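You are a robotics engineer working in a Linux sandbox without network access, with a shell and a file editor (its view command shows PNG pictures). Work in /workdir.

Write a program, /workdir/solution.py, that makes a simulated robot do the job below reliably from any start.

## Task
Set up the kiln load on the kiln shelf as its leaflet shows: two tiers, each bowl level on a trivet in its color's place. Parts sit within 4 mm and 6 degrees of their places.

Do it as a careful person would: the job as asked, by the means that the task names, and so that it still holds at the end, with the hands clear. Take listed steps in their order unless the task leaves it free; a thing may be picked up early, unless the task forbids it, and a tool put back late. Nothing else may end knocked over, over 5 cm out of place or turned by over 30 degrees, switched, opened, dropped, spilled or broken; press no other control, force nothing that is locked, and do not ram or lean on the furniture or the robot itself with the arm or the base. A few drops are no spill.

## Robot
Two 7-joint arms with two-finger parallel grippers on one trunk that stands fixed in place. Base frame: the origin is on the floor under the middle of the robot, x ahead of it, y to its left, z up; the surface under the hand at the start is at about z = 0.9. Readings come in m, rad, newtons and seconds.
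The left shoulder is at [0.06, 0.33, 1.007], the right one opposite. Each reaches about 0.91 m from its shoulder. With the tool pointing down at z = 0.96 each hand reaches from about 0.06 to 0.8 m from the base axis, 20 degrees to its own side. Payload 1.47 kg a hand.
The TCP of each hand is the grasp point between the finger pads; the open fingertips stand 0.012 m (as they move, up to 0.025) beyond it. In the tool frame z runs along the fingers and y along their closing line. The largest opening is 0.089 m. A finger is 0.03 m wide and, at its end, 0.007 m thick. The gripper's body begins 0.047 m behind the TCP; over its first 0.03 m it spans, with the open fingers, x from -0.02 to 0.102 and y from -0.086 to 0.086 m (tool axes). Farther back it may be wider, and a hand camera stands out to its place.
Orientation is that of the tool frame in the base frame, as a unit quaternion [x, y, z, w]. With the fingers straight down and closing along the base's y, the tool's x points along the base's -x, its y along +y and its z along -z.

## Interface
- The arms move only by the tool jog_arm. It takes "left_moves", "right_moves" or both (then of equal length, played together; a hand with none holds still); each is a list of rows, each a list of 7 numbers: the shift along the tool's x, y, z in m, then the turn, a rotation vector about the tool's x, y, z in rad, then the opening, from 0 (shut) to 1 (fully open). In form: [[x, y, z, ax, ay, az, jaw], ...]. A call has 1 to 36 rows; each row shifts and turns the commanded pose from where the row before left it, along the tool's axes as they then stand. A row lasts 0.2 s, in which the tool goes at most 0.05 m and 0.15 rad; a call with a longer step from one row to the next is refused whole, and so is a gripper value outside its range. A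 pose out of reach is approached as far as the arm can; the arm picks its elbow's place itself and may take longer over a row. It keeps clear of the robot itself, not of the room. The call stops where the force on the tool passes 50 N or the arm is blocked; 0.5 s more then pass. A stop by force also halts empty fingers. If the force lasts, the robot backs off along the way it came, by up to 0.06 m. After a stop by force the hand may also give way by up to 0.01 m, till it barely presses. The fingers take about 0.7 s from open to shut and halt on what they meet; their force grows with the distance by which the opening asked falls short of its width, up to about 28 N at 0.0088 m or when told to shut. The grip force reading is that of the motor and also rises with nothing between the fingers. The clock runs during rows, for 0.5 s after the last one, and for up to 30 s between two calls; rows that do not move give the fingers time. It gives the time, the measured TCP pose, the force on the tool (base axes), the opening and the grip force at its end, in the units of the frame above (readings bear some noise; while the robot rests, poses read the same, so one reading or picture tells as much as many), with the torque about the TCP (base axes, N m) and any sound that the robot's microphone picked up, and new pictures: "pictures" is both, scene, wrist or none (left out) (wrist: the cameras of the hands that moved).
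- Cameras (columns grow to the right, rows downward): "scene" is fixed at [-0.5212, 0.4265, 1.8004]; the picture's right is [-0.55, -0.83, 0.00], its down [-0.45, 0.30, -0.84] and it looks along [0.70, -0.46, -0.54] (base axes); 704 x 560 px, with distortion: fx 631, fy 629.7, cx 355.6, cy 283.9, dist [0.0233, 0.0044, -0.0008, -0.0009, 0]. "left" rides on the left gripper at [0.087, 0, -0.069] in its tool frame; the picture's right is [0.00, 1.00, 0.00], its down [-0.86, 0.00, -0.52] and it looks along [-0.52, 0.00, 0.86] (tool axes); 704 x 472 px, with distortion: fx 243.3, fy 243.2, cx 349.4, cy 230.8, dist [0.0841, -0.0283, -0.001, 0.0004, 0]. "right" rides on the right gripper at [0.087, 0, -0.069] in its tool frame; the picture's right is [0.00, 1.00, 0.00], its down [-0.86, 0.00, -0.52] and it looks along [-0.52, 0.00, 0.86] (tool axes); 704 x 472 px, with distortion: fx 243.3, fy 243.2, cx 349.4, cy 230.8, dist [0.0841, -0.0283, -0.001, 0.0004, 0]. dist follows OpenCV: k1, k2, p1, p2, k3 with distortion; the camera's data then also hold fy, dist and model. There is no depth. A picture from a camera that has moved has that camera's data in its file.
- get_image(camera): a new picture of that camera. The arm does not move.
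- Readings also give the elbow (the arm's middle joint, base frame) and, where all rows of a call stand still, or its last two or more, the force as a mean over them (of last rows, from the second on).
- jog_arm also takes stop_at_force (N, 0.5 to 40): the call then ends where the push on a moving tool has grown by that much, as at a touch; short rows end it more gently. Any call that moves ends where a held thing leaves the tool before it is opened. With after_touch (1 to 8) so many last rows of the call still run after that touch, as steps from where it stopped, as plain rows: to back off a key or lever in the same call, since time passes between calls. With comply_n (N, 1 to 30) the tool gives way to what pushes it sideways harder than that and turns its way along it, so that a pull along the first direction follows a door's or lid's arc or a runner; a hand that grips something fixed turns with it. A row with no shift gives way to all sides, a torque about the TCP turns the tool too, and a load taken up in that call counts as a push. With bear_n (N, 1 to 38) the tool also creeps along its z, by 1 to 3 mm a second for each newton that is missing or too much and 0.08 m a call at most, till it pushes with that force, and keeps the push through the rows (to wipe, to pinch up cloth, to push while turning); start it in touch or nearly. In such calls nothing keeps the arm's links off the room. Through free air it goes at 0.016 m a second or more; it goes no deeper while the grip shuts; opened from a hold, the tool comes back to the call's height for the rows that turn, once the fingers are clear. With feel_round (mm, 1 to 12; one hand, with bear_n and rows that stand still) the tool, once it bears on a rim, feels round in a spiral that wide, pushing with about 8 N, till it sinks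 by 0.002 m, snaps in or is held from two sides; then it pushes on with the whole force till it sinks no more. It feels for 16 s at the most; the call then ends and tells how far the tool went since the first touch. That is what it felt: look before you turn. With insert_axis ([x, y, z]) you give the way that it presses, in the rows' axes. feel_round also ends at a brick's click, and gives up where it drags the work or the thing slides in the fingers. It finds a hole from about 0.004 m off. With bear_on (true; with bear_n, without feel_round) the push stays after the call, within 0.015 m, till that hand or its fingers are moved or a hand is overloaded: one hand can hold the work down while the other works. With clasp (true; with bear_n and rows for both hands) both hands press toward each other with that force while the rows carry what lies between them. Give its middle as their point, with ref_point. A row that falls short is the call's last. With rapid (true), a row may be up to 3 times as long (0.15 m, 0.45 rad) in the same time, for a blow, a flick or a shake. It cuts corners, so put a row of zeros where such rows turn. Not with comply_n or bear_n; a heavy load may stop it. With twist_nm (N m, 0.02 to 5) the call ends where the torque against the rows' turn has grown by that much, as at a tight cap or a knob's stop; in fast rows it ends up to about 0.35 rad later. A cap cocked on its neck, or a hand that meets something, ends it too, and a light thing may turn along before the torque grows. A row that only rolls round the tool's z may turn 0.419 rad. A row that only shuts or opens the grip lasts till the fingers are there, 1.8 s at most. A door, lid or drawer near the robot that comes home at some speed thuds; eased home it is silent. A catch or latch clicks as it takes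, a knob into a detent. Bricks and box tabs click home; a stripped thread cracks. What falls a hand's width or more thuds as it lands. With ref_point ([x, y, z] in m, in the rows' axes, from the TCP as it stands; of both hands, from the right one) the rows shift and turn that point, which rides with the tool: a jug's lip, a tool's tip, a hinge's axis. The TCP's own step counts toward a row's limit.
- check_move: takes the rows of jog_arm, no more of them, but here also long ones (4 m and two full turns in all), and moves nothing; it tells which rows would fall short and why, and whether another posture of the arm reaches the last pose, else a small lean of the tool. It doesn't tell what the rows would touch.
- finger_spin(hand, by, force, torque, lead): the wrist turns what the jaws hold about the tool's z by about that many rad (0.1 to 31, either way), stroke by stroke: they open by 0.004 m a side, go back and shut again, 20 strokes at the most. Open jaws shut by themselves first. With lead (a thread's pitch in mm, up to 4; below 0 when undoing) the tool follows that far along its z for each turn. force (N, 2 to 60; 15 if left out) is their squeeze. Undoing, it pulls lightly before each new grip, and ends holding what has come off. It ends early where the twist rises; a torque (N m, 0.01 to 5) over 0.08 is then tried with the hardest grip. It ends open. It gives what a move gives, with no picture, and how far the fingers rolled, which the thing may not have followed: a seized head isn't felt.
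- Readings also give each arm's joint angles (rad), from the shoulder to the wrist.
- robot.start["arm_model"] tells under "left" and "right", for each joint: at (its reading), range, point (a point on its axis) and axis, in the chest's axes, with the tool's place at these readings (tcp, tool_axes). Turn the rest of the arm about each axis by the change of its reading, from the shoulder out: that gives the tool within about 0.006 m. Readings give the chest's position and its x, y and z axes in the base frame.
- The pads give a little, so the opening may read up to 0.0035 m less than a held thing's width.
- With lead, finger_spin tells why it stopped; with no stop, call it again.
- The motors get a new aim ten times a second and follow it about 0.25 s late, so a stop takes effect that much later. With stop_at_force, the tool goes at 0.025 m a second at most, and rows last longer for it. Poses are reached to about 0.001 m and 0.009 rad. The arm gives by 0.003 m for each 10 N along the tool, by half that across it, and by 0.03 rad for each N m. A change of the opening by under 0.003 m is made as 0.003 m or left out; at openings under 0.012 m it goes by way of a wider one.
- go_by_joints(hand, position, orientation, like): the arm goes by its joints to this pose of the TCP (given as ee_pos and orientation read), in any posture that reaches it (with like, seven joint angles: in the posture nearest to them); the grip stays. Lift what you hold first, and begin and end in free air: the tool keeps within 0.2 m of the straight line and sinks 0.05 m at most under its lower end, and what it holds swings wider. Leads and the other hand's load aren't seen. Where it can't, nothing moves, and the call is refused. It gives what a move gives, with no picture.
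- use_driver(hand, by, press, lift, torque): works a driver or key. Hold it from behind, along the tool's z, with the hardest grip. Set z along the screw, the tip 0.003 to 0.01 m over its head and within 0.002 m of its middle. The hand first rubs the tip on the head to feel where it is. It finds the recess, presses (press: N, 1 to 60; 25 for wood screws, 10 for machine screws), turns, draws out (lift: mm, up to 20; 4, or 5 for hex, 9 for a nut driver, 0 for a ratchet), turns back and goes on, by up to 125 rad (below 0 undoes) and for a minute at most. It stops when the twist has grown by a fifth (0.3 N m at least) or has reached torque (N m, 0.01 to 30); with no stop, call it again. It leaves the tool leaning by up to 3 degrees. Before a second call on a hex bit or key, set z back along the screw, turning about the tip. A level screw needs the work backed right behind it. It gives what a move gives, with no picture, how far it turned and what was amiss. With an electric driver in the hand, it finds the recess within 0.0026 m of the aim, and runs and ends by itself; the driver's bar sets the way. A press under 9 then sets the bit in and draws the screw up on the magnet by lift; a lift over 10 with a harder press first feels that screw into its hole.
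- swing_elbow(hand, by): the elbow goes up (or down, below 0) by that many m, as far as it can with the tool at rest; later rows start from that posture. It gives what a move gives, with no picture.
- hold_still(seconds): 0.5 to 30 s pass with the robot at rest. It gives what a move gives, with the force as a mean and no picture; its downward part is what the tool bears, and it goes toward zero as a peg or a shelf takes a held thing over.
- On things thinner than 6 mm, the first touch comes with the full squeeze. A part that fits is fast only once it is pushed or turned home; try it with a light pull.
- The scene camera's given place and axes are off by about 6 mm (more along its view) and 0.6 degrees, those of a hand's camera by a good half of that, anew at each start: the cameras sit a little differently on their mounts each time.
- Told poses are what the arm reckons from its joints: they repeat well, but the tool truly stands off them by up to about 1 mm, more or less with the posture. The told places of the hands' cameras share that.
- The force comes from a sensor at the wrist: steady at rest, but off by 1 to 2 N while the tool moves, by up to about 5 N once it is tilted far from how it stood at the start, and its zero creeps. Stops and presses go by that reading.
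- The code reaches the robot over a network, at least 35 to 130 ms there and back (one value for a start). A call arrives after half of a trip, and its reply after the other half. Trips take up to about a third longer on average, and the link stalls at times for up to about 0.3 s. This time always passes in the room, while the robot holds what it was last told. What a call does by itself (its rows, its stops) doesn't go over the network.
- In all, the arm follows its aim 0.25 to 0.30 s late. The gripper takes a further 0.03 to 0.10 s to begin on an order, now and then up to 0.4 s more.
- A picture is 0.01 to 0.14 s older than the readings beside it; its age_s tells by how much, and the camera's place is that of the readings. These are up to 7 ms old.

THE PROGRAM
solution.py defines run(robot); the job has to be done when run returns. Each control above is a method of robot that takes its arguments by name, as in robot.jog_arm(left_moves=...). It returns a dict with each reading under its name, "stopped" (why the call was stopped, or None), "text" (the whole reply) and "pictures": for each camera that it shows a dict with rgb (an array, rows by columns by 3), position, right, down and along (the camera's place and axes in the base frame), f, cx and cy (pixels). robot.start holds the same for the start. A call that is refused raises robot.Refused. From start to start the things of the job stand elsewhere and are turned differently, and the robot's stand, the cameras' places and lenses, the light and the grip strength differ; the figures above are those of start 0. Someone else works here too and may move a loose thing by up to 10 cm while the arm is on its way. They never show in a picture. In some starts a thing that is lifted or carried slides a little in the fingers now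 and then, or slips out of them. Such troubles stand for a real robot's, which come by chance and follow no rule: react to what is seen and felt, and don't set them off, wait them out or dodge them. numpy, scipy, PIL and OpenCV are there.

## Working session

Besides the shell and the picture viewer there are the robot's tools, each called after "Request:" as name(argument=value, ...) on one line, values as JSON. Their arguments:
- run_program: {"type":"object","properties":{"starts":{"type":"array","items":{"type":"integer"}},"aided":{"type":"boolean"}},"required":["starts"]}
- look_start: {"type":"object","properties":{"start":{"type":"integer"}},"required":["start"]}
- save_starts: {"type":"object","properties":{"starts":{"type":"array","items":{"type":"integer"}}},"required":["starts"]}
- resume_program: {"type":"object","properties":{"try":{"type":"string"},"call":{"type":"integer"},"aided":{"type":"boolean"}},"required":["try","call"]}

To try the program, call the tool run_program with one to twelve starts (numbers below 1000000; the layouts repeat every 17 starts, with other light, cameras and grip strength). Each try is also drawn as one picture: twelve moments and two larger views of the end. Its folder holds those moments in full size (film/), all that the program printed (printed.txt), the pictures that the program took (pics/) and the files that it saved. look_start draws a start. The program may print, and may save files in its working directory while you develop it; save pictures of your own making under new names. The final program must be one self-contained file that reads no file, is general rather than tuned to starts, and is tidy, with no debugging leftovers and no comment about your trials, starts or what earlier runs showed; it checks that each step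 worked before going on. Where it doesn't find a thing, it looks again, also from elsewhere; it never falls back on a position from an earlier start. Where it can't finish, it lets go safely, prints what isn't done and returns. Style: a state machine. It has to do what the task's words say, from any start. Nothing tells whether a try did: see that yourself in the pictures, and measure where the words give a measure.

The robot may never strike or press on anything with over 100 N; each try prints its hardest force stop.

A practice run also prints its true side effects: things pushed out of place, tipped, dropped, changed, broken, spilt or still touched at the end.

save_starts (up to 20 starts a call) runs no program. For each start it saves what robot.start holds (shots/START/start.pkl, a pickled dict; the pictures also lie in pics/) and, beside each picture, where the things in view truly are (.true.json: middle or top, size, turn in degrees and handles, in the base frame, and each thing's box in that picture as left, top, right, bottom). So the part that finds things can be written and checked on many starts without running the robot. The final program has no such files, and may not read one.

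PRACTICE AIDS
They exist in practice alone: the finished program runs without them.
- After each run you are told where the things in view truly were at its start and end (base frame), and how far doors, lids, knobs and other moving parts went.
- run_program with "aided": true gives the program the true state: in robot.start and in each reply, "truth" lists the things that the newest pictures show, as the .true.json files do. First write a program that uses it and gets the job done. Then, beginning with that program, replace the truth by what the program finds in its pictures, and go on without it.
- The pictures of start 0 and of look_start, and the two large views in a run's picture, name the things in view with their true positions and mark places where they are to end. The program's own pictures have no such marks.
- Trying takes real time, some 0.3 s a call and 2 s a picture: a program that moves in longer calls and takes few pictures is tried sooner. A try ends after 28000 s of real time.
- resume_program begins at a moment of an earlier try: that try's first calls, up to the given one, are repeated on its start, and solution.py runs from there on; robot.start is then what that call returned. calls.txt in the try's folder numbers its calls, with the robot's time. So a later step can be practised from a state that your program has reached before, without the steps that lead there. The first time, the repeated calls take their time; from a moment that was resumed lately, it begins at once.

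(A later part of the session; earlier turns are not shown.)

Request:
run_program(starts=[0,1,2,3,4,5,6,7], aided=true)

```text
start 0: the program ran to its end; ended at 392 s after 244 calls; force stops 0; side effects: none; picture: runs/012_start0/film.png
truly, at the start (base frame, m): kiln shelf middle [0.437, -0.004, 0.907], turned -82.0 degrees; kiln post middle [0.489, 0.204, 0.927], turned -161.0 degrees; kiln post middle [0.588, 0.08, 0.927], turned 141.0 degrees; kiln post middle [0.414, 0.172, 0.927], turned -120.0 degrees; kiln post middle [0.621, -0.261, 0.927], turned -113.0 degrees; steel deck middle [0.485, -0.217, 0.92], turned -92.0 degrees; wing trivet middle [0.258, 0.157, 0.91], turned 169.0 degrees; red enamel bowl middle [0.581, -0.422, 0.91], turned -158.0 degrees; wing trivet middle [0.269, 0.037, 0.91], turned 125.0 degrees; yellow enamel bowl middle [0.64, -0.202, 0.91], turned -71.0 degrees; wing trivet middle [0.569, 0.17, 0.91], turned -127.0 degrees; green enamel bowl middle [0.276, -0.057, 0.91], turned 48.0 degrees; wing trivet middle [0.569, 0.338, 0.91], turned -45.0 degrees; blue enamel bowl middle [0.647, -0.333, 0.91], turned -98.0 degrees; wing trivet middle [0.439, 0.437, 0.91], turned 26.0 degrees; orange enamel bowl middle [0.46, -0.409, 0.91], turned 145.0 degrees
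truly, at the end (base frame, m): kiln shelf middle [0.437, -0.004, 0.907], turned -82.0 degrees; kiln post middle [0.489, 0.204, 0.927], turned -161.0 degrees; kiln post middle [0.588, 0.08, 0.927], turned 141.0 degrees; kiln post middle [0.414, 0.172, 0.927], turned -120.0 degrees; kiln post middle [0.604, -0.047, 0.911], turned 74.0 degrees; steel deck middle [0.485, -0.217, 0.92], turned -92.0 degrees; wing trivet middle [0.463, 0.028, 0.921], turned 159.0 degrees; red enamel bowl middle [0.466, 0.032, 0.929], turned -90.0 degrees; wing trivet middle [0.396, 0.028, 0.921], turned 38.0 degrees; yellow enamel bowl middle [0.477, -0.034, 0.929], turned 16.0 degrees; wing trivet middle [0.569, 0.17, 0.91], turned -127.0 degrees; green enamel bowl middle [0.4, 0.022, 0.929], turned 56.0 degrees; wing trivet middle [0.415, -0.042, 0.921], turned -82.0 degrees; blue enamel bowl middle [0.409, -0.044, 0.929], turned -75.0 degrees; wing trivet middle [0.439, 0.437, 0.91], turned 26.0 degrees; orange enamel bowl middle [0.46, -0.409, 0.91], turned 145.0 degrees
0 -0.0 0.0] T<0.3 -0.3 0.0|-117.0 t0>
  239   shut 43.5 0.69 [0.6 -0.4 -0.1|-0.1 -0.3 -0.4] free [-0.2 0.0 0.1|0.1 0.3 0.0] T<-0.9 -0.3 0.0|-117.0 t0>
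  242   base shelf 0.54 [1.2 1.5 0.0|-0.0 0.0 0.1] T<-1.3 0.9 0.2|-0.4 t0>
  242   held 43.5 0.71 [-0.9 0.1 0.9|-0.0 -2.6 -0.0] T<-1.0 -0.9 0.7|-116.4 t0>
  248   touch True [-0.7 0.4 -1.3|0.1 0.2 0.0] [0.4, 0.4, 0.1]
  250   base shelf 0.76 [-0.1 -0.2 0.0|-0.0 -0.0 -0.1] T<-1.2 1.1 0.2|-0.3 t0>
  250   check 0.73 [-2.7 0.8 0.0|0.0 -0.0 0.0] T<1.1 -0.4 -0.8|-116.3 t0>
  250 green bowl right cost 0.2 [0.403 0.025] pitch 0.00 rel -0.0
  253   hover 0.79 [-0.8 0.0 0.0|0.0 -0.0 0.0] T<2.0 -0.2 -0.8|-101.3 t0>
  257   shut 42.9 0.67 [-0.4 0.7 -0.1|0.1 -0.1 0.1] free [0.6 -0.5 -0.7|0.2 2.1 -0.0] T<1.6 -1.1 -0.8|-102.3 t0>
  260   base shelf 0.54 [0.3 0.2 0.0|-0.0 0.0 0.1] T<-1.5 0.9 0.2|-0.3 t0>
  260   held 42.9 0.69 [-1.1 -0.3 1.5|0.1 -5.8 0.0] T<0.9 -1.3 -1.4|-101.9 t0>
  264   touch True [0.4 0.4 0.0|-0.0 0.2 0.1] [0.3, 0.2, 0.2]
  267   base shelf 0.78 [-0.3 -0.1 0.0|-0.0 -0.0 -0.0] T<-1.2 0.9 0.2|-0.3 t0>
  267   check 0.75 [0.2 -0.3 0.0|0.0 -0.0 0.0] T<0.8 -0.4 -0.8|-102.3 t0>
  267 blue bowl right cost 0.2 [ 0.646 -0.336] pitch 0.00 rel -0.0
  272   hover 0.75 [-3.5 -0.7 -0.0|0.0 0.0 0.0] T<0.9 -0.5 0.0|127.0 t0>
  276   shut 43.5 0.76 [-0.6 -0.2 -0.1|-0.2 -0.2 -0.2] free [0.0 -0.0 0.3|0.0 -0.3 -0.0] T<0.9 -0.1 0.0|127.0 t0>
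  281   base shelf 0.60 [-0.6 -0.1 0.0|-0.0 -0.0 -0.1] T<-0.5 1.0 0.2|-0.2 t0>
  281   held 43.5 0.72 [-0.7 -0.4 1.3|0.1 -5.6 -0.0] T<0.8 -0.8 -0.6|127.1 t1>
  286   touch True [0.0 0.5 -0.5|-0.3 -0.1 0.3] [0.1, -0.3, 0.3]
  289   base shelf 0.72 [-0.3 -0.4 0.0|-0.0 0.0 -0.2] T<-0.2 1.4 0.2|-0.0 t0>
  289   check 0.75 [0.0 0.6 -0.0|0.0 -0.0 0.0] T<0.4 -0.7 -0.8|127.0 t0>
  289 back left post right cost 0.0 [ 0.622 -0.263] pitch 0.00 rel -0.0
  294   hover 0.73 [-0.7 -1.5 -0.0|0.0 -0.0 -0.0] T<0.1 -0.7 0.0|127.0 t0>
  298   shut 21.9 0.71 [0.9 -0.0 0.2|0.1 -0.4 -0.0] free [0.6 0.1 -1.2|0.5 0.2 -0.0] T<-0.6 -0.5 0.0|127.0 t1>
carry was stopped: stopped in row 10 (right hand): the held thing left the tool; the commanded pose is now the measured one
  301   recover [ 0.571 -0.123  1.01 ] 0.0
the post is not to be found
..........




























































Not done: back left post, back right post, front left post, front right post, deck, trivet for the orange bowl, trivet for the purple bowl, trivet for the white bowl, orange bowl, purple bowl, white bowl

start 1: the program ran to its end; ended at 553 s after 346 calls; force stops 0; side effects: none; picture: runs/012_start1/film.png
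truly, at the start (base frame, m): kiln shelf middle [0.543, -0.105, 0.907], turned -93.0 degrees; kiln post middle [0.679, -0.195, 0.927], turned -174.0 degrees; kiln post middle [0.406, -0.089, 0.927], turned 162.0 degrees; kiln post middle [0.423, 0.055, 0.927], turned -105.0 degrees; kiln post middle [0.569, 0.062, 0.927], turned -112.0 degrees; steel deck middle [0.638, -0.325, 0.92], turned -92.0 degrees; wing trivet middle [0.489, 0.033, 0.91], turned -122.0 degrees; red enamel bowl middle [0.656, -0.571, 0.91], turned 109.0 degrees; wing trivet middle [0.723, 0.185, 0.91], turned 32.0 degrees; yellow enamel bowl middle [0.713, -0.089, 0.91], turned 125.0 degrees; wing trivet middle [0.682, -0.003, 0.91], turned -110.0 degrees; green enamel bowl middle [0.645, -0.49, 0.91], turned 94.0 degrees; wing trivet middle [0.625, 0.084, 0.91], turned -164.0 degrees; blue enamel bowl middle [0.778, -0.33, 0.91], turned -58.0 degrees; wing trivet middle [0.421, 0.165, 0.91], turned 140.0 degrees; orange enamel bowl middle [0.798, -0.487, 0.91], turned -17.0 degrees
truly, at the end (base frame, m): kiln shelf middle [0.543, -0.105, 0.907], turned -93.0 degrees; kiln post middle [0.474, -0.031, 0.936], turned -149.0 degrees; kiln post middle [0.618, -0.036, 0.936], turned -122.0 degrees; kiln post middle [0.468, -0.173, 0.936], turned -130.0 degrees; steel deck middle [0.544, -0.105, 0.975], turned -92.0 degrees; wing trivet middle [0.589, -0.102, 0.975], turned 28.0 degrees; wing trivet middle [0.528, -0.062, 0.975], turned -92.0 degrees; wing trivet middle [0.516, -0.15, 0.975], turned 148.0 degrees; orange enamel bowl middle [0.591, -0.108, 0.983], turned 26.0 degrees; purple enamel bowl middle [0.521, -0.062, 0.983], turned -125.0 degrees; white enamel bowl middle [0.519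, -0.146, 0.983], turned -141.0 degrees; firing fork middle [0.47, -0.485, 0.911], turned -86.0 degrees; settling jar lid middle [0.57, 0.2, 1.02], turned -90.0 degrees
0 [0.7 0.7 0.0|0.0 0.0 -0.6] T<-1.1 0.2 -0.0|0.9 t0>
  453   shut 1.7 0.65 [0.2 0.1 -0.4|-0.3 -0.2 -0.5] free [-2.4 0.3 1.7|-0.1 1.8 0.0] T<-1.5 0.2 -0.0|0.3 t0>
  457   base deck 0.54 [1.3 0.8 0.0|-0.0 0.0 -0.1] T<-0.2 -0.5 0.1|0.5 t0>
  457   held 1.7 0.84 [-2.4 0.2 1.8|-0.2 1.7 0.1] T<-1.1 0.4 -0.8|0.6 t0>
  462   touch True [0.1 0.0 2.4|0.2 0.0 -0.0] [0.2, 0.1, 1.1]
  465   base deck 0.61 [-0.4 0.2 0.0|-0.0 0.0 -0.0] T<0.2 -0.7 0.1|0.5 t0>
  465   check 0.86 [1.9 -0.1 0.0|-0.0 -0.0 0.4] T<-0.6 0.3 -0.6|0.1 t0>
  471 orange bowl right cost 3.5 [ 0.799 -0.489] pitch 0.45 rel -0.0
  478   hover 0.78 [-0.9 1.4 0.0|-0.0 -0.0 -0.0] T<-0.7 -0.7 -0.0|118.0 t0>
  482   shut 43.6 0.65 [0.7 1.0 0.0|-0.0 -0.1 0.1] free [-0.1 -0.2 -0.0|0.1 -0.4 0.0] T<-1.7 -0.5 -0.0|118.0 t0>
  488   base deck 0.66 [-0.5 -0.7 -0.0|-0.0 0.0 0.1] T<0.8 0.1 0.1|0.4 t0>
  488   held 43.6 0.63 [-0.5 -0.0 -0.2|0.1 -1.2 0.0] T<-1.4 -0.2 0.5|118.4 t0>
  493   touch True [0.7 -0.8 -0.3|0.2 0.1 -0.0] [-0.1, 0.5, 0.9]
  496   base deck 0.61 [-0.0 -0.2 -0.0|-0.0 0.0 -0.0] T<0.8 0.2 0.1|0.4 t0>
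  496   check 0.76 [-1.4 -1.4 0.0|0.0 -0.0 0.0] T<1.0 0.3 -0.6|118.4 t0>
  496 purple bowl right cost 0.2 [ 0.579 -0.591] pitch 0.00 rel -0.0
  506   hover 0.77 [0.8 0.6 -0.0|-0.0 -0.0 -0.0] T<2.2 -0.3 0.0|-152.0 t0>
  511   shut 43.6 0.75 [0.7 0.3 -0.6|-0.0 0.0 -0.2] free [1.1 0.1 -0.8|-0.1 1.5 0.0] T<1.6 -0.1 0.0|-152.0 t0>
  517   base deck 0.66 [0.7 -0.9 -0.0|0.0 -0.0 -0.1] T<0.1 1.1 0.1|0.5 t0>
  517   held 43.6 0.72 [-0.4 -0.1 0.8|0.0 -1.5 0.0] T<0.8 -0.3 -0.5|-151.7 t0>
  522   touch True [-0.2 0.1 -0.5|-0.0 -0.0 -0.3] [-0.2, -0.1, 0.8]
  525   base deck 0.66 [-0.0 0.1 -0.0|0.0 -0.0 -0.0] T<0.1 1.1 0.1|0.6 t0>
  525   check 0.75 [0.1 -0.3 0.0|0.0 0.0 0.0] T<1.0 0.6 -0.6|-152.5 t0>
  525 white bowl right cost 0.3 [ 0.708 -0.489] pitch -0.15 rel -0.0
  530   hover 0.71 [-2.3 -0.0 0.0|-0.0 -0.0 0.0] T<40.7 -371.4 19.0|-27.0 t0>
  535   shut 42.9 0.68 [0.4 0.5 0.2|0.2 -0.0 -0.2] free [0.7 -0.0 -0.6|-0.0 1.1 -0.0] T<40.5 -371.5 19.0|-27.0 t0>
  540   base deck 0.61 [-0.2 0.5 -0.0|-0.0 -0.0 0.1] T<0.3 0.6 0.1|0.5 t0>
  540   held 42.9 0.73 [-0.8 -0.2 1.4|0.1 -4.2 0.0] T<0.3 -13.5 -79.9|-58.3 t0>
  546   touch True [0.1 0.2 -0.4|-0.2 0.3 0.1] [0.0, 0.5, 0.8]
  548   base deck 0.65 [0.3 -0.1 -0.0|0.0 -0.0 -0.0] T<-0.0 0.7 0.1|0.5 t0>
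  548   check 0.77 [-0.0 -0.2 -0.0|0.0 0.0 -0.0] T<-0.2 -13.1 -54.6|-58.5 t0>
..........




























































The kiln load is set up.

start 2: the program ran to its end; ended at 541 s after 355 calls; force stops 0; side effects: none; picture: runs/012_start2/film.png
truly, at the start (base frame, m): kiln shelf middle [0.514, -0.19, 0.907], turned -96.0 degrees; kiln post middle [0.432, 0.048, 0.927], turned 140.0 degrees; kiln post middle [0.391, -0.035, 0.927], turned 3.0 degrees; kiln post middle [0.66, -0.074, 0.927], turned -69.0 degrees; kiln post middle [0.379, -0.315, 0.927], turned 125.0 degrees; steel deck middle [0.58, -0.393, 0.92], turned -89.0 degrees; wing trivet middle [0.372, -0.184, 0.91], turned -19.0 degrees; red enamel bowl middle [0.575, -0.636, 0.91], turned -101.0 degrees; wing trivet middle [0.659, -0.143, 0.91], turned -69.0 degrees; yellow enamel bowl middle [0.745, -0.402, 0.91], turned -78.0 degrees; wing trivet middle [0.38, 0.225, 0.91], turned -77.0 degrees; green enamel bowl middle [0.521, -0.528, 0.91], turned 167.0 degrees; wing trivet middle [0.54, -0.029, 0.91], turned -58.0 degrees; blue enamel bowl middle [0.685, -0.621, 0.91], turned -64.0 degrees; wing trivet middle [0.452, -0.008, 0.91], turned 100.0 degrees; orange enamel bowl middle [0.714, -0.488, 0.91], turned -65.0 degrees
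truly, at the end (base frame, m): kiln shelf middle [0.514, -0.19, 0.907], turned -96.0 degrees; kiln post middle [0.435, -0.254, 0.936], turned 28.0 degrees; kiln post middle [0.593, -0.126, 0.936], turned -19.0 degrees; kiln post middle [0.451, -0.111, 0.936], turned -61.0 degrees; kiln post middle [0.578, -0.269, 0.936], turned 134.0 degrees; steel deck middle [0.515, -0.189, 0.975], turned -96.0 degrees; wing trivet middle [0.556, -0.162, 0.921], turned -96.0 degrees; wing trivet middle [0.56, -0.188, 0.975], turned 24.0 degrees; orange enamel bowl middle [0.562, -0.193, 0.983], turned -11.0 degrees; wing trivet middle [0.483, -0.232, 0.975], turned 144.0 degrees; wing trivet middle [0.502, -0.146, 0.975], turned -96.0 degrees; white enamel bowl middle [0.487, -0.226, 0.983], turned -107.0 degrees; firing fork middle [0.42, -0.585, 0.911], turned -86.0 degrees
85 [-0.2 1.1 0.0|0.0 0.0 -0.4] T<0.3 -1.4 -0.1|0.2 t0>
  451   shut 1.5 0.63 [0.1 0.2 -0.6|0.3 -0.0 -0.6] free [-0.4 -0.0 0.5|-0.1 2.0 0.1] T<-0.1 -1.1 -0.1|0.7 t0>
  456   base deck 0.61 [-0.5 -0.2 -0.0|0.0 0.0 -0.0] T<0.8 -0.1 0.4|0.2 t0>
  456   held 1.5 0.54 [-0.3 0.2 0.9|-0.1 2.0 0.0] T<-0.2 -1.0 -0.4|0.9 t0>
  461   touch True [0.2 0.4 1.2|0.1 0.1 0.0] [0.2, -0.1, 0.9]
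  464   base deck 0.59 [0.2 -0.3 -0.0|-0.0 0.0 -0.0] T<0.6 0.2 0.4|0.2 t0>
  464   check 0.76 [1.0 0.0 -0.0|0.0 -0.0 -0.0] T<-0.4 -1.1 -0.3|0.3 t0>
  464 orange bowl right cost 1.2 [ 0.712 -0.488] pitch 0.15 rel -0.0
  470   hover 0.75 [-0.0 2.2 0.0|0.0 -0.0 -0.0] T<1.1 -0.8 -0.0|85.0 t0>
  475   shut 43.5 0.65 [0.3 1.3 0.3|-0.4 0.2 0.3] free [-0.1 -0.1 -0.0|0.0 -0.4 -0.0] T<-0.6 -1.5 -0.0|85.0 t0>
  480   base deck 0.67 [0.3 0.7 -0.0|-0.0 0.0 0.1] T<0.3 -0.6 0.4|0.2 t0>
  480   held 43.5 0.72 [-1.1 -0.7 0.2|0.1 -1.6 -0.0] T<0.2 -1.5 0.3|85.1 t0>
  485   touch True [0.1 0.8 -0.2|-0.1 -0.2 0.0] [0.5, 0.0, 0.3]
  487   base deck 0.63 [-0.2 0.1 -0.0|0.0 0.0 0.0] T<0.5 -0.7 0.4|0.1 t0>
  487   check 0.75 [-0.0 -0.1 -0.0|0.0 0.0 0.0] T<-0.2 -0.5 -0.3|85.1 t0>
  487 purple bowl right cost 0.2 [ 0.602 -0.521] pitch 0.00 rel -0.0
  497   hover 0.71 [-1.6 -1.1 -0.0|0.0 -0.0 0.0] T<270.3 134.5 19.0|-129.0 t0>
  501   shut 43.5 0.67 [0.0 0.9 0.6|0.1 -0.4 -0.1] free [0.3 -0.1 -0.1|0.1 -0.8 0.0] T<270.1 133.4 19.0|-129.0 t0>
  506   base deck 0.59 [-0.2 -0.8 -0.0|0.0 -0.0 -0.0] T<0.7 0.1 0.4|0.1 t0>
  506   held 43.5 0.70 [-0.8 -0.4 1.3|0.2 -1.3 0.0] T<-5.8 14.6 -79.7|152.1 t0>
  511   touch True [-0.4 0.3 -0.3|0.2 0.2 0.1] [0.0, 0.0, 1.3]
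  514   base deck 0.60 [0.0 -0.3 -0.0|0.0 -0.0 -0.0] T<0.7 0.4 0.4|0.2 t0>
  514   check 0.69 [0.8 -0.3 0.0|0.0 -0.0 0.0] T<-5.6 14.4 -54.3|152.1 t0>
  514 white bowl right cost 0.1 [ 0.546 -0.706] pitch 0.00 rel -0.0
  520   hover 0.69 [-0.1 1.6 -0.0|-0.0 0.0 0.0] T<2.9 -480.1 19.0|126.0 t0>
  524   shut 42.9 0.72 [0.9 1.2 0.5|-0.2 -0.2 0.2] free [-0.1 -0.5 -0.1|-0.0 1.0 0.0] T<2.1 -481.6 19.0|125.9 t0>
  530   base deck 0.53 [1.0 -0.1 -0.0|0.0 0.0 -0.0] T<-0.3 0.4 0.4|0.2 t0>
  530   held 42.9 0.69 [-1.0 -0.3 -0.0|0.1 0.1 0.0] T<-1.8 -10.3 -78.6|85.2 t0>
  535   touch True [-0.9 0.2 -0.1|-0.1 0.1 -0.1] [-0.6, -0.2, 0.4]
  538   base deck 0.55 [0.1 0.4 -0.0|0.0 -0.0 0.0] T<-0.5 0.1 0.4|0.2 t0>
  538   check 0.75 [-2.0 -0.3 0.0|0.0 -0.0 0.0] T<0.7 -11.4 -54.3|85.2 t0>
..........




























































The kiln load is set up.

start 3: the program ran to its end; ended at 508 s after 326 calls; force stops 0; side effects: none; picture: runs/012_start3/film.png
truly, at the start (base frame, m): kiln shelf middle [0.415, -0.195, 0.907], turned -90.0 degrees; kiln post middle [0.438, -0.061, 0.927], turned 88.0 degrees; kiln post middle [0.338, 0.018, 0.927], turned 56.0 degrees; kiln post middle [0.565, -0.16, 0.927], turned -28.0 degrees; kiln post middle [0.556, -0.051, 0.927], turned 135.0 degrees; steel deck middle [0.511, -0.405, 0.92], turned -92.0 degrees; wing trivet middle [0.256, -0.141, 0.91], turned -176.0 degrees; red enamel bowl middle [0.645, -0.534, 0.91], turned -93.0 degrees; wing trivet middle [0.269, -0.046, 0.91], turned -103.0 degrees; yellow enamel bowl middle [0.566, -0.567, 0.91], turned 90.0 degrees; wing trivet middle [0.269, -0.26, 0.91], turned 117.0 degrees; green enamel bowl middle [0.434, -0.745, 0.91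], turned -45.0 degrees; wing trivet middle [0.304, 0.127, 0.91], turned -20.0 degrees; blue enamel bowl middle [0.6, -0.689, 0.91], turned 137.0 degrees; wing trivet middle [0.275, 0.034, 0.91], turned -149.0 degrees; orange enamel bowl middle [0.416, -0.538, 0.91], turned 14.0 degrees
truly, at the end (base frame, m): kiln shelf middle [0.415, -0.195, 0.907], turned -90.0 degrees; kiln post middle [0.487, -0.267, 0.936], turned 58.0 degrees; kiln post middle [0.343, -0.266, 0.936], turned 10.0 degrees; kiln post middle [0.342, -0.124, 0.936], turned -13.0 degrees; kiln post middle [0.486, -0.123, 0.936], turned 135.0 degrees; steel deck middle [0.415, -0.195, 0.975], turned -90.0 degrees; yellow enamel bowl middle [0.448, -0.228, 0.929], turned 120.0 degrees; wing trivet middle [0.444, -0.233, 0.921], turned 150.0 degrees; wing trivet middle [0.398, -0.236, 0.975], turned -90.0 degrees; blue enamel bowl middle [0.381, -0.23, 0.929], turned -163.0 degrees; wing trivet middle [0.388, -0.158, 0.975], turned 151.0 degrees; purple enamel bowl middle [0.391, -0.153, 0.983], turned 70.0 degrees; wing trivet middle [0.378, -0.224, 0.921], turned 29.0 degrees; white enamel bowl middle [0.392, -0.236, 0.983], turned -132.0 degrees; firing fork middle [0.32, -0.585, 0.911], turned -86.0 degrees; firebrick scrap middle [0.52, -0.742, 0.902], turned -70.0 degrees
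 1.3 0.0|-0.0 0.0 -0.0] T<-0.3 0.1 -0.1|-0.5 t0>
  413   shut 1.6 0.77 [-1.0 0.3 0.3|-0.1 0.3 -0.2] free [-0.1 -0.0 0.5|-0.0 -0.2 0.0] T<-0.0 -0.6 -0.1|0.7 t0>
  417   base deck 0.74 [0.2 0.4 0.0|0.0 -0.0 0.0] T<-0.1 -0.2 0.1|-0.3 t0>
  417   held 1.6 0.84 [-0.1 0.2 1.9|-0.1 2.4 0.1] T<0.5 0.3 0.2|0.8 t0>
  422   touch True [0.6 -0.3 1.8|0.3 -0.0 0.1] [0.9, 0.8, 0.2]
  425   base deck 0.74 [0.1 0.3 0.0|0.0 -0.0 -0.0] T<-0.2 -0.5 0.1|-0.2 t0>
  425   check 0.80 [0.9 -0.4 -0.0|-0.0 0.0 0.0] T<-0.9 -0.0 -0.6|-0.2 t0>
  425 orange bowl right cost 1.2 [ 0.417 -0.537] pitch 0.00 rel -0.0
  431   hover 0.77 [0.3 -0.0 0.0|-0.0 -0.0 0.0] T<0.3 -1.3 -0.0|179.0 t0>
  436   shut 43.6 0.71 [0.9 1.2 0.4|0.1 0.2 0.1] free [0.1 -0.1 0.1|-0.2 -0.4 0.0] T<-1.0 -1.4 -0.0|179.0 t0>
  441   base deck 0.69 [1.0 -0.2 0.0|0.0 -0.0 -0.0] T<-1.3 -0.3 0.1|-0.2 t0>
  441   held 43.6 0.71 [-0.4 -0.4 1.3|0.1 -1.0 0.0] T<-0.2 -1.2 -0.3|179.0 t0>
  447   touch True [-0.5 0.4 -0.6|-0.2 0.1 0.3] [0.2, 0.1, 0.6]
  450   base deck 0.67 [-0.4 0.1 -0.0|0.0 0.0 -0.0] T<-0.9 -0.4 0.1|-0.2 t0>
  450   check 0.75 [0.3 -0.3 0.0|0.0 0.0 0.0] T<-1.2 -0.6 -0.6|179.8 t0>
  450 purple bowl right cost 0.2 [ 0.447 -0.67 ] pitch 0.00 rel -0.0
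  460   hover 0.76 [-1.5 1.3 0.0|0.0 -0.0 -0.0] T<385.1 219.2 19.0|150.0 t0>
  464   shut 43.2 0.67 [2.2 -0.2 -0.5|-0.1 0.1 -0.0] free [0.4 0.7 -0.7|-0.3 1.1 0.0] T<383.0 219.8 19.0|150.0 t0>
  471   base deck 0.66 [-0.7 -0.6 -0.0|0.0 -0.0 -0.0] T<-0.2 0.2 0.1|-0.2 t0>
  471   held 43.2 0.70 [-0.9 0.3 0.6|0.0 -2.1 -0.0] T<-5.1 13.2 -80.0|-0.3 t0>
  476   touch True [0.5 -0.9 -0.6|-0.2 0.2 0.1] [0.5, 0.5, 0.5]
  479   base deck 0.64 [0.1 0.2 -0.0|0.0 -0.0 0.0] T<-0.2 -0.0 0.1|-0.2 t0>
  479   check 0.74 [-0.6 -0.7 0.0|0.0 -0.0 0.0] T<-5.1 13.9 -54.6|-0.2 t0>
  479 white bowl right cost 0.1 [ 0.633 -0.613] pitch 0.00 rel -0.0
  484   hover 0.74 [-1.6 0.3 0.0|-0.0 -0.0 -0.0] T<80.6 -420.5 19.0|15.0 t0>
  489   shut 42.8 0.66 [0.2 0.4 -0.1|0.1 -0.1 -0.0] free [0.6 -0.0 -0.5|-0.1 -0.1 0.0] T<80.1 -421.0 19.0|15.0 t0>
  495   base deck 0.58 [0.6 -0.6 -0.0|0.0 0.0 0.0] T<-0.8 0.6 0.1|-0.2 t0>
  495   held 42.8 0.70 [-1.2 0.1 1.2|-0.1 -5.4 0.0] T<-0.2 -10.0 -79.5|47.3 t0>
  500   touch True [-0.7 0.6 -0.2|0.3 0.3 -0.0] [0.2, 0.1, 0.2]
  503   base deck 0.59 [0.1 0.0 -0.0|0.0 0.0 -0.0] T<-1.0 0.5 0.1|-0.2 t0>
  503   check 0.74 [-0.6 0.3 0.0|0.0 -0.0 0.0] T<0.7 -13.0 -54.6|46.8 t0>
..........




























































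The kiln load is set up.

start 4: the program ran to its end; ended at 414 s after 277 calls; force stops 0; side effects: none; picture: runs/012_start4/film.png
truly, at the start (base frame, m): kiln shelf middle [0.415, -0.095, 0.907], turned -90.0 degrees; kiln post middle [0.536, -0.076, 0.927], turned -100.0 degrees; kiln post middle [0.643, -0.395, 0.927], turned 35.0 degrees; kiln post middle [0.448, 0.036, 0.927], turned 140.0 degrees; kiln post middle [0.358, -0.215, 0.927], turned 107.0 degrees; steel deck middle [0.5, -0.298, 0.92], turned -85.0 degrees; wing trivet middle [0.267, -0.026, 0.91], turned -93.0 degrees; red enamel bowl middle [0.513, -0.562, 0.91], turned 5.0 degrees; wing trivet middle [0.305, 0.053, 0.91], turned 120.0 degrees; yellow enamel bowl middle [0.555, -0.137, 0.91], turned -47.0 degrees; wing trivet middle [0.427, 0.099, 0.91], turned -78.0 degrees; green enamel bowl middle [0.611, -0.515, 0.91], turned -108.0 degrees; wing trivet middle [0.546, 0.05, 0.91], turned -53.0 degrees; blue enamel bowl middle [0.442, -0.64, 0.91], turned -156.0 degrees; wing trivet middle [0.323, 0.162, 0.91], turned -12.0 degrees; orange enamel bowl middle [0.616, -0.617, 0.91], turned 129.0 degrees
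truly, at the end (base frame, m): kiln shelf middle [0.415, -0.095, 0.907], turned -90.0 degrees; kiln post middle [0.568, -0.097, 0.911], turned -124.0 degrees; kiln post middle [0.487, -0.168, 0.936], turned 64.0 degrees; kiln post middle [0.343, -0.024, 0.936], turned 140.0 degrees; kiln post middle [0.487, -0.024, 0.936], turned 122.0 degrees; steel deck middle [0.5, -0.298, 0.92], turned -85.0 degrees; wing trivet middle [0.388, -0.062, 0.921], turned -90.0 degrees; red enamel bowl middle [0.45, -0.063, 0.929], turned 79.0 degrees; wing trivet middle [0.305, 0.053, 0.91], turned 120.0 degrees; yellow enamel bowl middle [0.449, -0.128, 0.929], turned -16.0 degrees; wing trivet middle [0.427, 0.099, 0.91], turned -78.0 degrees; green enamel bowl middle [0.381, -0.062, 0.929], turned -46.0 degrees; wing trivet middle [0.387, -0.129, 0.921], turned -89.0 degrees; blue enamel bowl middle [0.381, -0.131, 0.929], turned -82.0 degrees; wing trivet middle [0.323, 0.162, 0.91], turned -12.0 degrees; orange enamel bowl middle [0.616, -0.617, 0.91], turned 129.0 degrees
7   hover 0.72 [-0.3 -0.8 -0.0|-0.0 -0.0 0.0] T<0.1 0.1 -0.0|-28.0 t0>
  261   shut 22.1 0.72 [0.3 0.3 0.2|-0.3 -0.0 -0.3] free [1.1 -0.0 -0.9|0.3 -0.5 0.0] T<-0.8 -0.6 -0.0|-28.0 t0>
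  265   base shelf 0.80 [0.2 -0.4 0.0|-0.0 0.0 -0.0] T<-0.4 1.3 0.0|-0.0 t0>
  265   held 22.1 0.69 [1.7 -0.2 -0.8|0.1 -0.6 -0.0] T<-0.1 -0.4 -0.2|-28.1 t0>
  271   touch True [0.0 0.1 0.0|0.2 0.0 0.1] [-0.3, 0.1, 0.5]
  274   base shelf 0.71 [-0.3 0.8 -0.0|-0.0 -0.0 -0.0] T<-0.2 0.5 0.0|0.0 t0>
  274   check 0.70 [0.2 0.1 -0.0|0.0 -0.0 0.0] T<0.3 -0.0 0.0|-28.0 t0>
  274 back right post right cost 0.1 [ 0.643 -0.396] pitch 0.00 rel -0.0
  279   hover 0.60 [-0.2 -0.4 -0.0|0.0 -0.0 0.0] T<-0.9 0.4 0.1|-130.0 t0>
  283   shut 21.6 0.64 [-0.6 -0.2 1.0|0.3 0.0 0.1] free [-0.2 0.1 -0.4|0.1 0.7 -0.0] T<-0.6 0.1 0.0|-131.0 t0>
  287   base shelf 0.80 [-0.2 -0.6 -0.0|0.0 -0.0 0.0] T<-0.0 1.1 0.0|-0.0 t0>
  287   held 21.6 0.70 [2.0 0.3 -1.1|0.2 -0.6 0.0] T<-0.2 0.7 -0.8|-130.7 t0>
  293   touch True [0.3 -0.4 0.4|-0.3 -0.3 0.2] [-0.4, 0.0, 0.4]
  296   base shelf 0.78 [-0.1 0.1 -0.0|0.0 -0.0 -0.0] T<0.1 1.1 0.0|0.0 t0>
  296   check 0.71 [0.8 0.2 -0.0|-0.0 0.0 -0.0] T<-0.8 -0.1 0.0|-131.0 t0>
  296 front left post right cost 0.0 [0.448 0.035] pitch 0.00 rel -0.0
  299   hover 0.73 [0.3 0.0 -0.0|0.0 -0.0 -0.0] T<-0.7 0.8 0.0|-85.0 t0>
  303   shut 22.1 0.65 [-0.0 -0.1 -0.2|-0.1 -0.1 0.2] free [1.3 -0.4 -0.4|-0.5 -0.8 -0.0] T<-0.3 0.1 0.0|-85.0 t1>
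  307   base shelf 0.87 [0.4 -0.3 0.0|-0.0 0.0 0.0] T<-0.3 1.3 0.0|-0.0 t0>
  307   held 22.1 0.61 [1.6 -0.5 -1.0|-0.3 -0.2 -0.0] T<-0.3 -0.3 0.1|-85.0 t1>
  312   touch True [-0.1 -0.1 -0.0|-0.3 0.1 -0.0] [-0.3, -0.2, 0.4]
  315   base shelf 0.83 [0.1 -0.1 0.0|-0.0 0.0 0.0] T<-0.4 1.4 0.0|-0.0 t0>
  315   check 0.71 [0.0 -0.6 -0.0|0.0 -0.0 0.0] T<-0.6 0.7 0.0|-85.0 t0>
  315 front right post right cost 0.1 [ 0.536 -0.076] pitch 0.00 rel -0.0
  319   hover 0.66 [-0.0 -0.0 -0.0|-0.0 -0.0 -0.0] T<-0.2 -0.4 0.1|110.0 t0>
  323   shut 21.6 0.65 [-0.2 -0.0 0.1|-0.3 0.4 -0.2] free [1.0 -0.0 -1.0|0.0 -0.0 -0.0] T<-0.4 -0.9 0.1|110.0 t0>
carry was stopped: stopped in row 5 (right hand): the held thing left the tool; the commanded pose is now the measured one
  324   recover [ 0.534 -0.077  1.007] 0.0
the post is not to be found
..........




























































Not done: front right post, deck, trivet for the orange bowl, trivet for the purple bowl, trivet for the white bowl, orange bowl, purple bowl, white bowl

start 5: the program ran to its end; ended at 557 s after 348 calls; force stops 0; side effects: none; picture: runs/012_start5/film.png
truly, at the start (base frame, m): kiln shelf middle [0.51, -0.062, 0.907], turned -90.0 degrees; kiln post middle [0.467, 0.079, 0.927], turned -52.0 degrees; kiln post middle [0.56, 0.078, 0.927], turned 171.0 degrees; kiln post middle [0.386, -0.161, 0.927], turned 105.0 degrees; kiln post middle [0.514, -0.442, 0.927], turned 88.0 degrees; steel deck middle [0.6, -0.26, 0.92], turned -90.0 degrees; wing trivet middle [0.367, -0.092, 0.91], turned 131.0 degrees; red enamel bowl middle [0.734, -0.522, 0.91], turned 25.0 degrees; wing trivet middle [0.383, 0.121, 0.91], turned -52.0 degrees; yellow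 enamel bowl middle [0.739, -0.194, 0.91], turned 60.0 degrees; wing trivet middle [0.618, 0.072, 0.91], turned -5.0 degrees; green enamel bowl middle [0.584, -0.396, 0.91], turned -161.0 degrees; wing trivet middle [0.625, 0.173, 0.91], turned -148.0 degrees; blue enamel bowl middle [0.665, -0.432, 0.91], turned -177.0 degrees; wing trivet middle [0.629, 0.244, 0.91], turned -104.0 degrees; orange enamel bowl middle [0.748, -0.308, 0.91], turned -127.0 degrees
truly, at the end (base frame, m): kiln shelf middle [0.51, -0.062, 0.907], turned -90.0 degrees; kiln post middle [0.438, 0.01, 0.936], turned -52.0 degrees; kiln post middle [0.438, -0.134, 0.936], turned 156.0 degrees; kiln post middle [0.582, -0.134, 0.936], turned 105.0 degrees; steel deck middle [0.51, -0.061, 0.975], turned -90.0 degrees; wing trivet middle [0.554, -0.056, 0.975], turned 30.0 degrees; wing trivet middle [0.493, -0.103, 0.975], turned -90.0 degrees; orange enamel bowl middle [0.558, -0.061, 0.983], turned 39.0 degrees; wing trivet middle [0.492, -0.021, 0.975], turned -90.0 degrees; purple enamel bowl middle [0.486, -0.021, 0.983], turned 127.0 degrees; white enamel bowl middle [0.488, -0.103, 0.983], turned 31.0 degrees; firing fork middle [0.42, -0.435, 0.911], turned -86.0 degrees; settling jar middle [0.52, 0.25, 0.962], turned -90.0 degrees; firebrick scrap middle [0.62, -0.592, 0.902], turned -70.0 degrees; trivet middle [0.477, -0.84, 0.959], turned -90.0 degrees; firing rack middle [0.47, -0.84, 0.942], turned -90.0 degrees
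0.0|0.0 0.0 0.3] T<-0.6 -0.9 -0.4|-0.4 t0>
  459   shut 1.6 0.77 [-0.8 0.1 -0.3|-0.1 0.3 -0.1] free [-0.4 -0.0 0.3|-0.0 2.2 0.0] T<0.6 -0.7 -0.4|-0.1 t0>
  461   base deck 0.73 [0.2 0.2 -0.0|0.0 -0.0 0.0] T<-0.7 0.3 0.3|-0.2 t0>
  461   held 1.6 0.87 [-0.4 -0.2 0.9|0.0 1.3 0.1] T<0.1 -0.7 0.0|-0.3 t0>
  466   touch True [-0.3 0.1 1.1|-0.1 0.2 0.2] [-0.4, 0.2, 1.1]
  468   base deck 0.76 [0.0 0.0 -0.0|0.0 -0.0 -0.0] T<-0.7 0.3 0.3|-0.2 t0>
  468   check 0.85 [0.2 0.3 -0.0|-0.0 0.0 -0.1] T<-0.1 -0.4 -0.4|-0.1 t0>
  476 orange bowl right cost 1.2 [ 0.747 -0.309] pitch -0.15 rel -0.0
  481   hover 0.80 [-2.0 0.5 0.0|-0.0 -0.0 -0.0] T<0.9 -1.0 -0.0|128.0 t0>
  485   shut 43.2 0.67 [0.6 1.0 0.2|-0.1 -0.1 0.2] free [1.1 -0.0 -0.9|-0.0 1.1 0.0] T<-0.0 0.0 0.0|129.0 t0>
  492   base deck 0.74 [-0.8 1.2 0.0|0.0 -0.0 0.2] T<0.0 -0.9 0.3|-0.3 t0>
  492   held 43.2 0.75 [-0.7 -0.3 2.1|0.0 -1.6 -0.0] T<0.6 -1.6 0.5|129.1 t0>
  497   touch True [0.1 0.2 -0.2|-0.1 0.1 0.1] [-0.6, 0.6, 1.1]
  500   base deck 0.75 [0.0 0.0 0.0|0.0 -0.0 0.0] T<-0.0 -0.9 0.3|-0.4 t0>
  500   check 0.73 [-0.6 -0.6 0.0|0.0 0.0 0.0] T<1.4 -1.0 -0.4|128.6 t0>
  500 purple bowl right cost 0.2 [ 0.52  -0.515] pitch 0.00 rel -0.0
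  510   hover 0.73 [-1.1 0.9 -0.0|0.0 0.0 -0.0] T<343.6 246.7 19.0|-86.0 t0>
  514   shut 43.7 0.70 [0.5 0.7 -0.0|0.2 0.0 0.1] free [0.8 0.2 -1.1|-0.2 0.5 -0.0] T<342.7 246.4 19.0|-86.0 t0>
  520   base deck 0.66 [-0.8 -1.2 -0.0|0.0 -0.0 -0.0] T<0.7 0.3 0.3|-0.3 t0>
  520   held 43.7 0.70 [-0.1 -0.2 0.1|0.1 0.1 0.0] T<-2.8 11.2 -78.5|-146.1 t0>
  526   touch True [0.2 0.6 -0.4|0.1 -0.4 0.0] [-0.4, 0.4, 0.9]
  528   base deck 0.66 [0.1 0.0 -0.0|0.0 -0.0 -0.0] T<0.7 0.2 0.3|-0.3 t0>
  528   check 0.77 [-0.7 -0.1 0.0|0.0 -0.0 0.0] T<-0.9 9.8 -54.4|-146.4 t0>
  528 white bowl right cost 0.4 [ 0.744 -0.419] pitch -0.15 rel -0.0
  533   hover 0.73 [-0.9 1.0 0.0|0.0 -0.0 -0.0] T<202.5 -327.1 19.0|30.0 t0>
  538   shut 43.7 0.69 [0.1 0.8 -0.5|-0.1 -0.1 0.1] free [1.1 0.0 -1.0|-0.1 1.0 0.0] T<202.2 -327.9 19.0|30.0 t0>
  543   base deck 0.60 [1.1 -0.3 -0.0|0.0 0.0 0.0] T<-0.4 0.5 0.3|-0.3 t0>
  543   held 43.7 0.74 [-0.2 0.1 0.7|-0.0 -1.1 -0.0] T<-3.0 -11.5 -79.6|93.7 t0>
  548   touch True [-0.6 0.9 -0.5|-0.3 -0.1 -0.1] [-0.4, 0.4, 1.1]
  551   base deck 0.63 [0.1 0.1 -0.0|0.0 -0.0 -0.0] T<-0.4 0.4 0.3|-0.3 t0>
  551   check 0.77 [-1.0 1.0 0.0|-0.0 -0.0 -0.0] T<-1.5 -13.8 -54.4|93.7 t0>
..........




























































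The kiln load is set up.

start 6: the program ran to its end; ended at 618 s after 418 calls; force stops 1, the hardest at 50 N; side effects: none; picture: runs/012_start6/film.png
truly, at the start (base frame, m): kiln shelf middle [0.346, -0.164, 0.907], turned 2.0 degrees; kiln post middle [0.546, -0.042, 0.927], turned -7.0 degrees; kiln post middle [0.421, -0.012, 0.927], turned -10.0 degrees; kiln post middle [0.58, -0.095, 0.927], turned -178.0 degrees; kiln post middle [0.557, -0.166, 0.927], turned 94.0 degrees; steel deck middle [0.64, -0.371, 0.92], turned -2.0 degrees; wing trivet middle [0.259, -0.029, 0.91], turned -101.0 degrees; red enamel bowl middle [0.648, -0.534, 0.91], turned -19.0 degrees; wing trivet middle [0.353, 0.014, 0.91], turned 42.0 degrees; yellow enamel bowl middle [0.485, -0.307, 0.91], turned -161.0 degrees; wing trivet middle [0.479, -0.001, 0.91], turned 158.0 degrees; green enamel bowl middle [0.428, -0.554, 0.91], turned 97.0 degrees; wing trivet middle [0.516, 0.128, 0.91], turned -58.0 degrees; blue enamel bowl middle [0.612, -0.615, 0.91], turned 57.0 degrees; wing trivet middle [0.293, 0.235, 0.91], turned 29.0 degrees; orange enamel bowl middle [0.472, -0.451, 0.91], turned -114.0 degrees
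truly, at the end (base frame, m): kiln shelf middle [0.346, -0.164, 0.907], turned 2.0 degrees; kiln post middle [0.271, -0.095, 0.936], turned 11.0 degrees; kiln post middle [0.42, -0.233, 0.936], turned -37.0 degrees; kiln post middle [0.277, -0.238, 0.936], turned -175.0 degrees; steel deck middle [0.345, -0.164, 0.975], turned 2.0 degrees; wing trivet middle [0.379, -0.189, 0.921], turned 3.0 degrees; wing trivet middle [0.301, -0.193, 0.975], turned 123.0 degrees; green enamel bowl middle [0.314, -0.198, 0.929], turned 160.0 degrees; wing trivet middle [0.393, -0.189, 0.975], turned -118.0 degrees; blue enamel bowl middle [0.379, -0.194, 0.929], turned 105.0 degrees; orange enamel bowl middle [0.346, -0.116, 0.983], turned -67.0 degrees; wing trivet middle [0.34, -0.119, 0.975], turned 122.0 degrees; purple enamel bowl middle [0.444, -0.507, 0.91], turned 30.0 degrees; wing trivet middle [0.309, -0.202, 0.921], turned 122.0 degrees; white enamel bowl middle [0.566, -0.529, 0.91], turned -81.0 degrees; firing fork middle [0.32, -0.535, 0.911], turned -86.0 degrees
0 -0.0 -0.0] T<0.6 -0.3 -0.0|-69.0 t0>
  497   shut 43.2 0.64 [-0.1 0.5 0.1|-0.1 0.0 0.3] free [-0.1 -0.4 1.1|0.0 -1.2 -0.0] T<0.7 -0.9 -0.0|-69.0 t0>
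  502   base deck 0.78 [-1.3 0.9 -0.0|0.0 -0.0 0.1] T<0.2 -0.1 0.1|-0.3 t0>
  502   held 43.2 0.75 [-0.7 -0.1 1.4|0.0 -1.6 -0.0] T<0.8 -0.7 0.0|-69.3 t0>
  507   touch True [-0.1 -0.1 0.0|0.4 0.0 0.0] [0.0, -0.3, 0.5]
  509   base deck 0.76 [0.3 0.1 -0.0|0.0 -0.0 0.0] T<-0.1 -0.2 0.1|-0.3 t0>
  509   check 0.76 [0.4 -0.4 0.0|-0.0 0.0 0.0] T<-0.1 -1.2 -0.6|-69.3 t0>
  509 purple bowl right cost 0.1 [ 0.453 -0.624] pitch 0.00 rel -0.0
  514   hover 0.79 [0.7 1.2 0.0|-0.0 -0.0 0.0] T<355.5 -252.6 19.0|60.0 t0>
  519   shut 43.7 0.67 [-0.9 0.6 -0.2|-0.0 0.1 0.2] free [0.1 -0.1 0.7|-0.1 -1.1 -0.0] T<355.7 -253.1 19.0|60.0 t0>
carry was stopped: stopped in row 9 (right hand): the held thing left the tool; the commanded pose is now the measured one
  521   recover [ 0.403 -0.491  1.   ] 0.0044
  533   found 0.51 [ 0.443 -0.499  0.9  ] from [ 0.409 -0.495  0.9  ]
  533 purple bowl right cost 0.0 [ 0.443 -0.499] pitch 0.00 rel -0.0
  536   hover 0.45 [-5.2 -1.2 -0.0|-0.0 -0.0 0.0] T<146.3 -276.4 19.0|30.0 t0>
  536 purple bowl right cost 0.0 [ 0.449 -0.499] pitch 0.00 rel -0.0
  537   hover 0.46 [-0.7 0.1 -0.0|-0.0 -0.0 0.0] T<146.9 -276.6 19.0|30.0 t0>
grasp was stopped: the fingers shut to 24.8 mm
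  542   recover [ 0.446 -0.499  0.942] 0.0248
  555   found 0.59 [ 0.443 -0.518  0.9  ] from [ 0.449 -0.499  0.9  ]
  555 purple bowl right cost 0.0 [ 0.443 -0.518] pitch 0.00 rel -0.0
  558   hover 0.49 [-2.8 2.8 -0.0|0.0 -0.0 0.0] T<148.4 -298.8 19.0|30.0 t0>
grasp was stopped: the fingers shut to 0.0 mm
  561   recover [ 0.443 -0.52   0.944] 0.0
  574   found 0.57 [ 0.449 -0.501  0.9  ] from [ 0.445 -0.521  0.9  ]
  574 purple bowl right cost 0.0 [ 0.449 -0.501] pitch 0.00 rel -0.0
  577   hover 0.44 [-2.9 -2.1 -0.0|-0.0 -0.0 0.0] T<149.9 -276.0 19.0|30.0 t0>
grasp was stopped: the fingers shut to 0.0 mm
  582   recover [ 0.45  -0.499  0.943] 0.0
  595   found 0.57 [ 0.452 -0.494  0.9  ] from [ 0.453 -0.499  0.9  ]
  595 purple bowl right cost 0.0 [ 0.452 -0.494] pitch 0.00 rel -0.0
  598   hover 0.46 [-3.0 0.1 -0.0|-0.0 -0.0 0.0] T<151.4 -271.0 19.0|30.0 t0>
grasp was stopped: the fingers shut to 0.0 mm
  602   recover [ 0.452 -0.494  0.943] 0.0
  616   found 0.56 [ 0.451 -0.507  0.9  ] from [ 0.455 -0.495  0.9  ]
..........




























































Not done: purple bowl, white bowl

start 7: the program ran to its end; ended at 561 s after 385 calls; force stops 0; side effects: none; picture: runs/012_start7/film.png
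truly, at the start (base frame, m): kiln shelf middle [0.515, -0.195, 0.907], turned -90.0 degrees; kiln post middle [0.646, -0.05, 0.927], turned -128.0 degrees; kiln post middle [0.636, 0.047, 0.927], turned 14.0 degrees; kiln post middle [0.66, -0.224, 0.927], turned 133.0 degrees; kiln post middle [0.498, -0.026, 0.927], turned 28.0 degrees; steel deck middle [0.597, -0.393, 0.92], turned -90.0 degrees; wing trivet middle [0.586, -0.014, 0.91], turned 10.0 degrees; red enamel bowl middle [0.54, -0.567, 0.91], turned -38.0 degrees; wing trivet middle [0.465, 0.198, 0.91], turned 23.0 degrees; yellow enamel bowl middle [0.739, -0.348, 0.91], turned -85.0 degrees; wing trivet middle [0.374, -0.222, 0.91], turned -174.0 degrees; green enamel bowl middle [0.732, -0.518, 0.91], turned 27.0 degrees; wing trivet middle [0.435, -0.05, 0.91], turned -107.0 degrees; blue enamel bowl middle [0.634, -0.66, 0.91], turned 175.0 degrees; wing trivet middle [0.412, 0.035, 0.91], turned -77.0 degrees; orange enamel bowl middle [0.528, -0.642, 0.91], turned 155.0 degrees
truly, at the end (base frame, m): kiln shelf middle [0.515, -0.195, 0.907], turned -90.0 degrees; kiln post middle [0.443, -0.268, 0.936], turned -14.0 degrees; kiln post middle [0.587, -0.267, 0.936], turned 133.0 degrees; steel deck middle [0.515, -0.196, 0.975], turned -90.0 degrees; wing trivet middle [0.497, -0.237, 0.975], turned -90.0 degrees; yellow enamel bowl middle [0.549, -0.229, 0.929], turned -24.0 degrees; wing trivet middle [0.569, -0.195, 0.975], turned -90.0 degrees; blue enamel bowl middle [0.482, -0.226, 0.929], turned -155.0 degrees; orange enamel bowl middle [0.563, -0.196, 0.983], turned -161.0 degrees; wing trivet middle [0.488, -0.15, 0.975], turned 30.0 degrees; white enamel bowl middle [0.49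, -0.238, 0.983], turned -133.0 degrees; firing fork middle [0.42, -0.585, 0.911], turned -86.0 degrees
0.0 0.8] T<-0.3 -0.6 -0.1|0.7 t0>
  476   shut 1.6 0.71 [0.8 -0.8 -0.2|0.1 0.1 -0.0] free [-2.6 0.2 1.6|-0.1 0.1 -0.0] T<-1.7 0.1 -0.1|-0.2 t0>
  482   base deck 0.63 [-0.8 -0.2 -0.0|0.0 -0.0 -0.0] T<0.1 -1.0 -0.1|-0.0 t0>
  482   held 1.6 0.84 [-2.2 0.7 1.1|-0.0 0.3 -0.1] T<-1.2 1.0 -0.1|-0.1 t1>
  487   touch True [-0.0 0.1 0.6|0.1 0.1 0.0] [0.1, 0.2, 0.4]
  489   base deck 0.63 [-0.1 0.3 -0.0|0.0 -0.0 0.0] T<0.3 -1.3 -0.1|-0.1 t0>
  489   check 0.85 [0.2 0.2 0.0|0.0 0.0 -0.1] T<1.4 0.6 -0.8|0.0 t0>
  489 orange bowl right cost 4.9 [ 0.53 -0.64] pitch -0.30 rel -0.0
  494   hover 0.78 [1.2 -0.2 0.0|-0.0 -0.0 -0.0] T<1.2 1.2 -0.0|50.0 t0>
  498   shut 43.2 0.68 [-0.0 -0.7 0.8|-0.0 0.1 0.2] free [-0.2 0.2 0.5|-0.1 -1.0 -0.0] T<1.3 1.2 -0.0|50.0 t0>
  504   base deck 0.64 [-0.0 -0.2 -0.0|-0.0 -0.0 -0.0] T<0.3 -1.2 -0.1|-0.0 t0>
  504   held 43.2 0.74 [0.4 -0.0 -0.4|0.1 2.2 -0.0] T<0.6 1.3 0.1|49.2 t0>
  509   touch True [0.3 -0.4 -0.8|0.1 0.0 -0.3] [0.3, 0.5, 0.7]
  512   base deck 0.70 [-0.1 -0.0 -0.0|0.0 -0.0 0.0] T<0.4 -1.2 -0.1|-0.0 t0>
  512   check 0.80 [0.1 0.2 0.0|-0.0 -0.0 0.0] T<1.4 0.7 -0.8|49.0 t0>
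  512 purple bowl right cost 0.1 [ 0.617 -0.58 ] pitch 0.00 rel -0.0
  518   hover 0.74 [-1.0 -1.1 -0.0|0.0 -0.0 -0.0] T<322.9 158.0 19.0|-9.0 t0>
  522   shut 42.4 0.69 [1.4 -0.9 0.5|-0.3 0.2 0.1] free [0.5 0.3 -0.7|-0.1 0.6 0.0] T<321.7 159.5 19.0|-9.0 t0>
  527   base deck 0.63 [0.5 0.5 -0.0|0.0 -0.0 -0.0] T<-0.1 -1.6 -0.1|-0.0 t0>
  527   held 42.4 0.67 [-0.3 0.6 0.3|-0.3 -1.4 -0.0] T<-6.2 11.2 -80.2|102.8 t0>
  532   touch True [-0.5 -0.1 -0.7|-0.2 0.3 0.2] [0.3, 0.4, 0.4]
  535   base deck 0.65 [0.2 -0.2 -0.0|0.0 -0.0 0.0] T<-0.3 -1.5 -0.1|-0.1 t0>
  535   check 0.74 [-0.0 0.1 -0.0|0.0 -0.0 0.0] T<-5.1 12.2 -54.8|102.9 t0>
  535 white bowl right cost 1.0 [ 0.714 -0.602] pitch -0.30 rel -0.0
  540   hover 0.74 [-0.6 -0.3 0.0|-0.0 -0.0 0.0] T<63.1 -402.3 19.0|-129.0 t0>
  544   shut 42.9 0.75 [0.2 -0.3 -0.5|0.1 0.0 0.2] free [0.0 -0.0 0.5|-0.1 -0.6 -0.0] T<62.8 -402.3 19.0|-129.0 t0>
  549   base deck 0.58 [-0.5 -0.3 -0.0|0.0 0.0 -0.1] T<0.2 -1.2 -0.1|-0.0 t0>
  549   held 42.9 0.72 [-0.1 -0.1 1.5|0.0 -1.7 0.0] T<-4.4 -13.1 -79.3|54.9 t0>
  555   touch True [0.3 -0.7 -1.0|-0.1 -0.1 -0.1] [0.1, 0.2, 0.5]
  558   base deck 0.61 [0.1 0.3 -0.0|0.0 -0.0 0.0] T<0.1 -1.4 -0.1|-0.0 t0>
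  558   check 0.73 [0.2 -0.5 -0.0|-0.0 0.0 0.0] T<-4.7 -12.5 -54.8|55.0 t0>
..........




























































The kiln load is set up.
```

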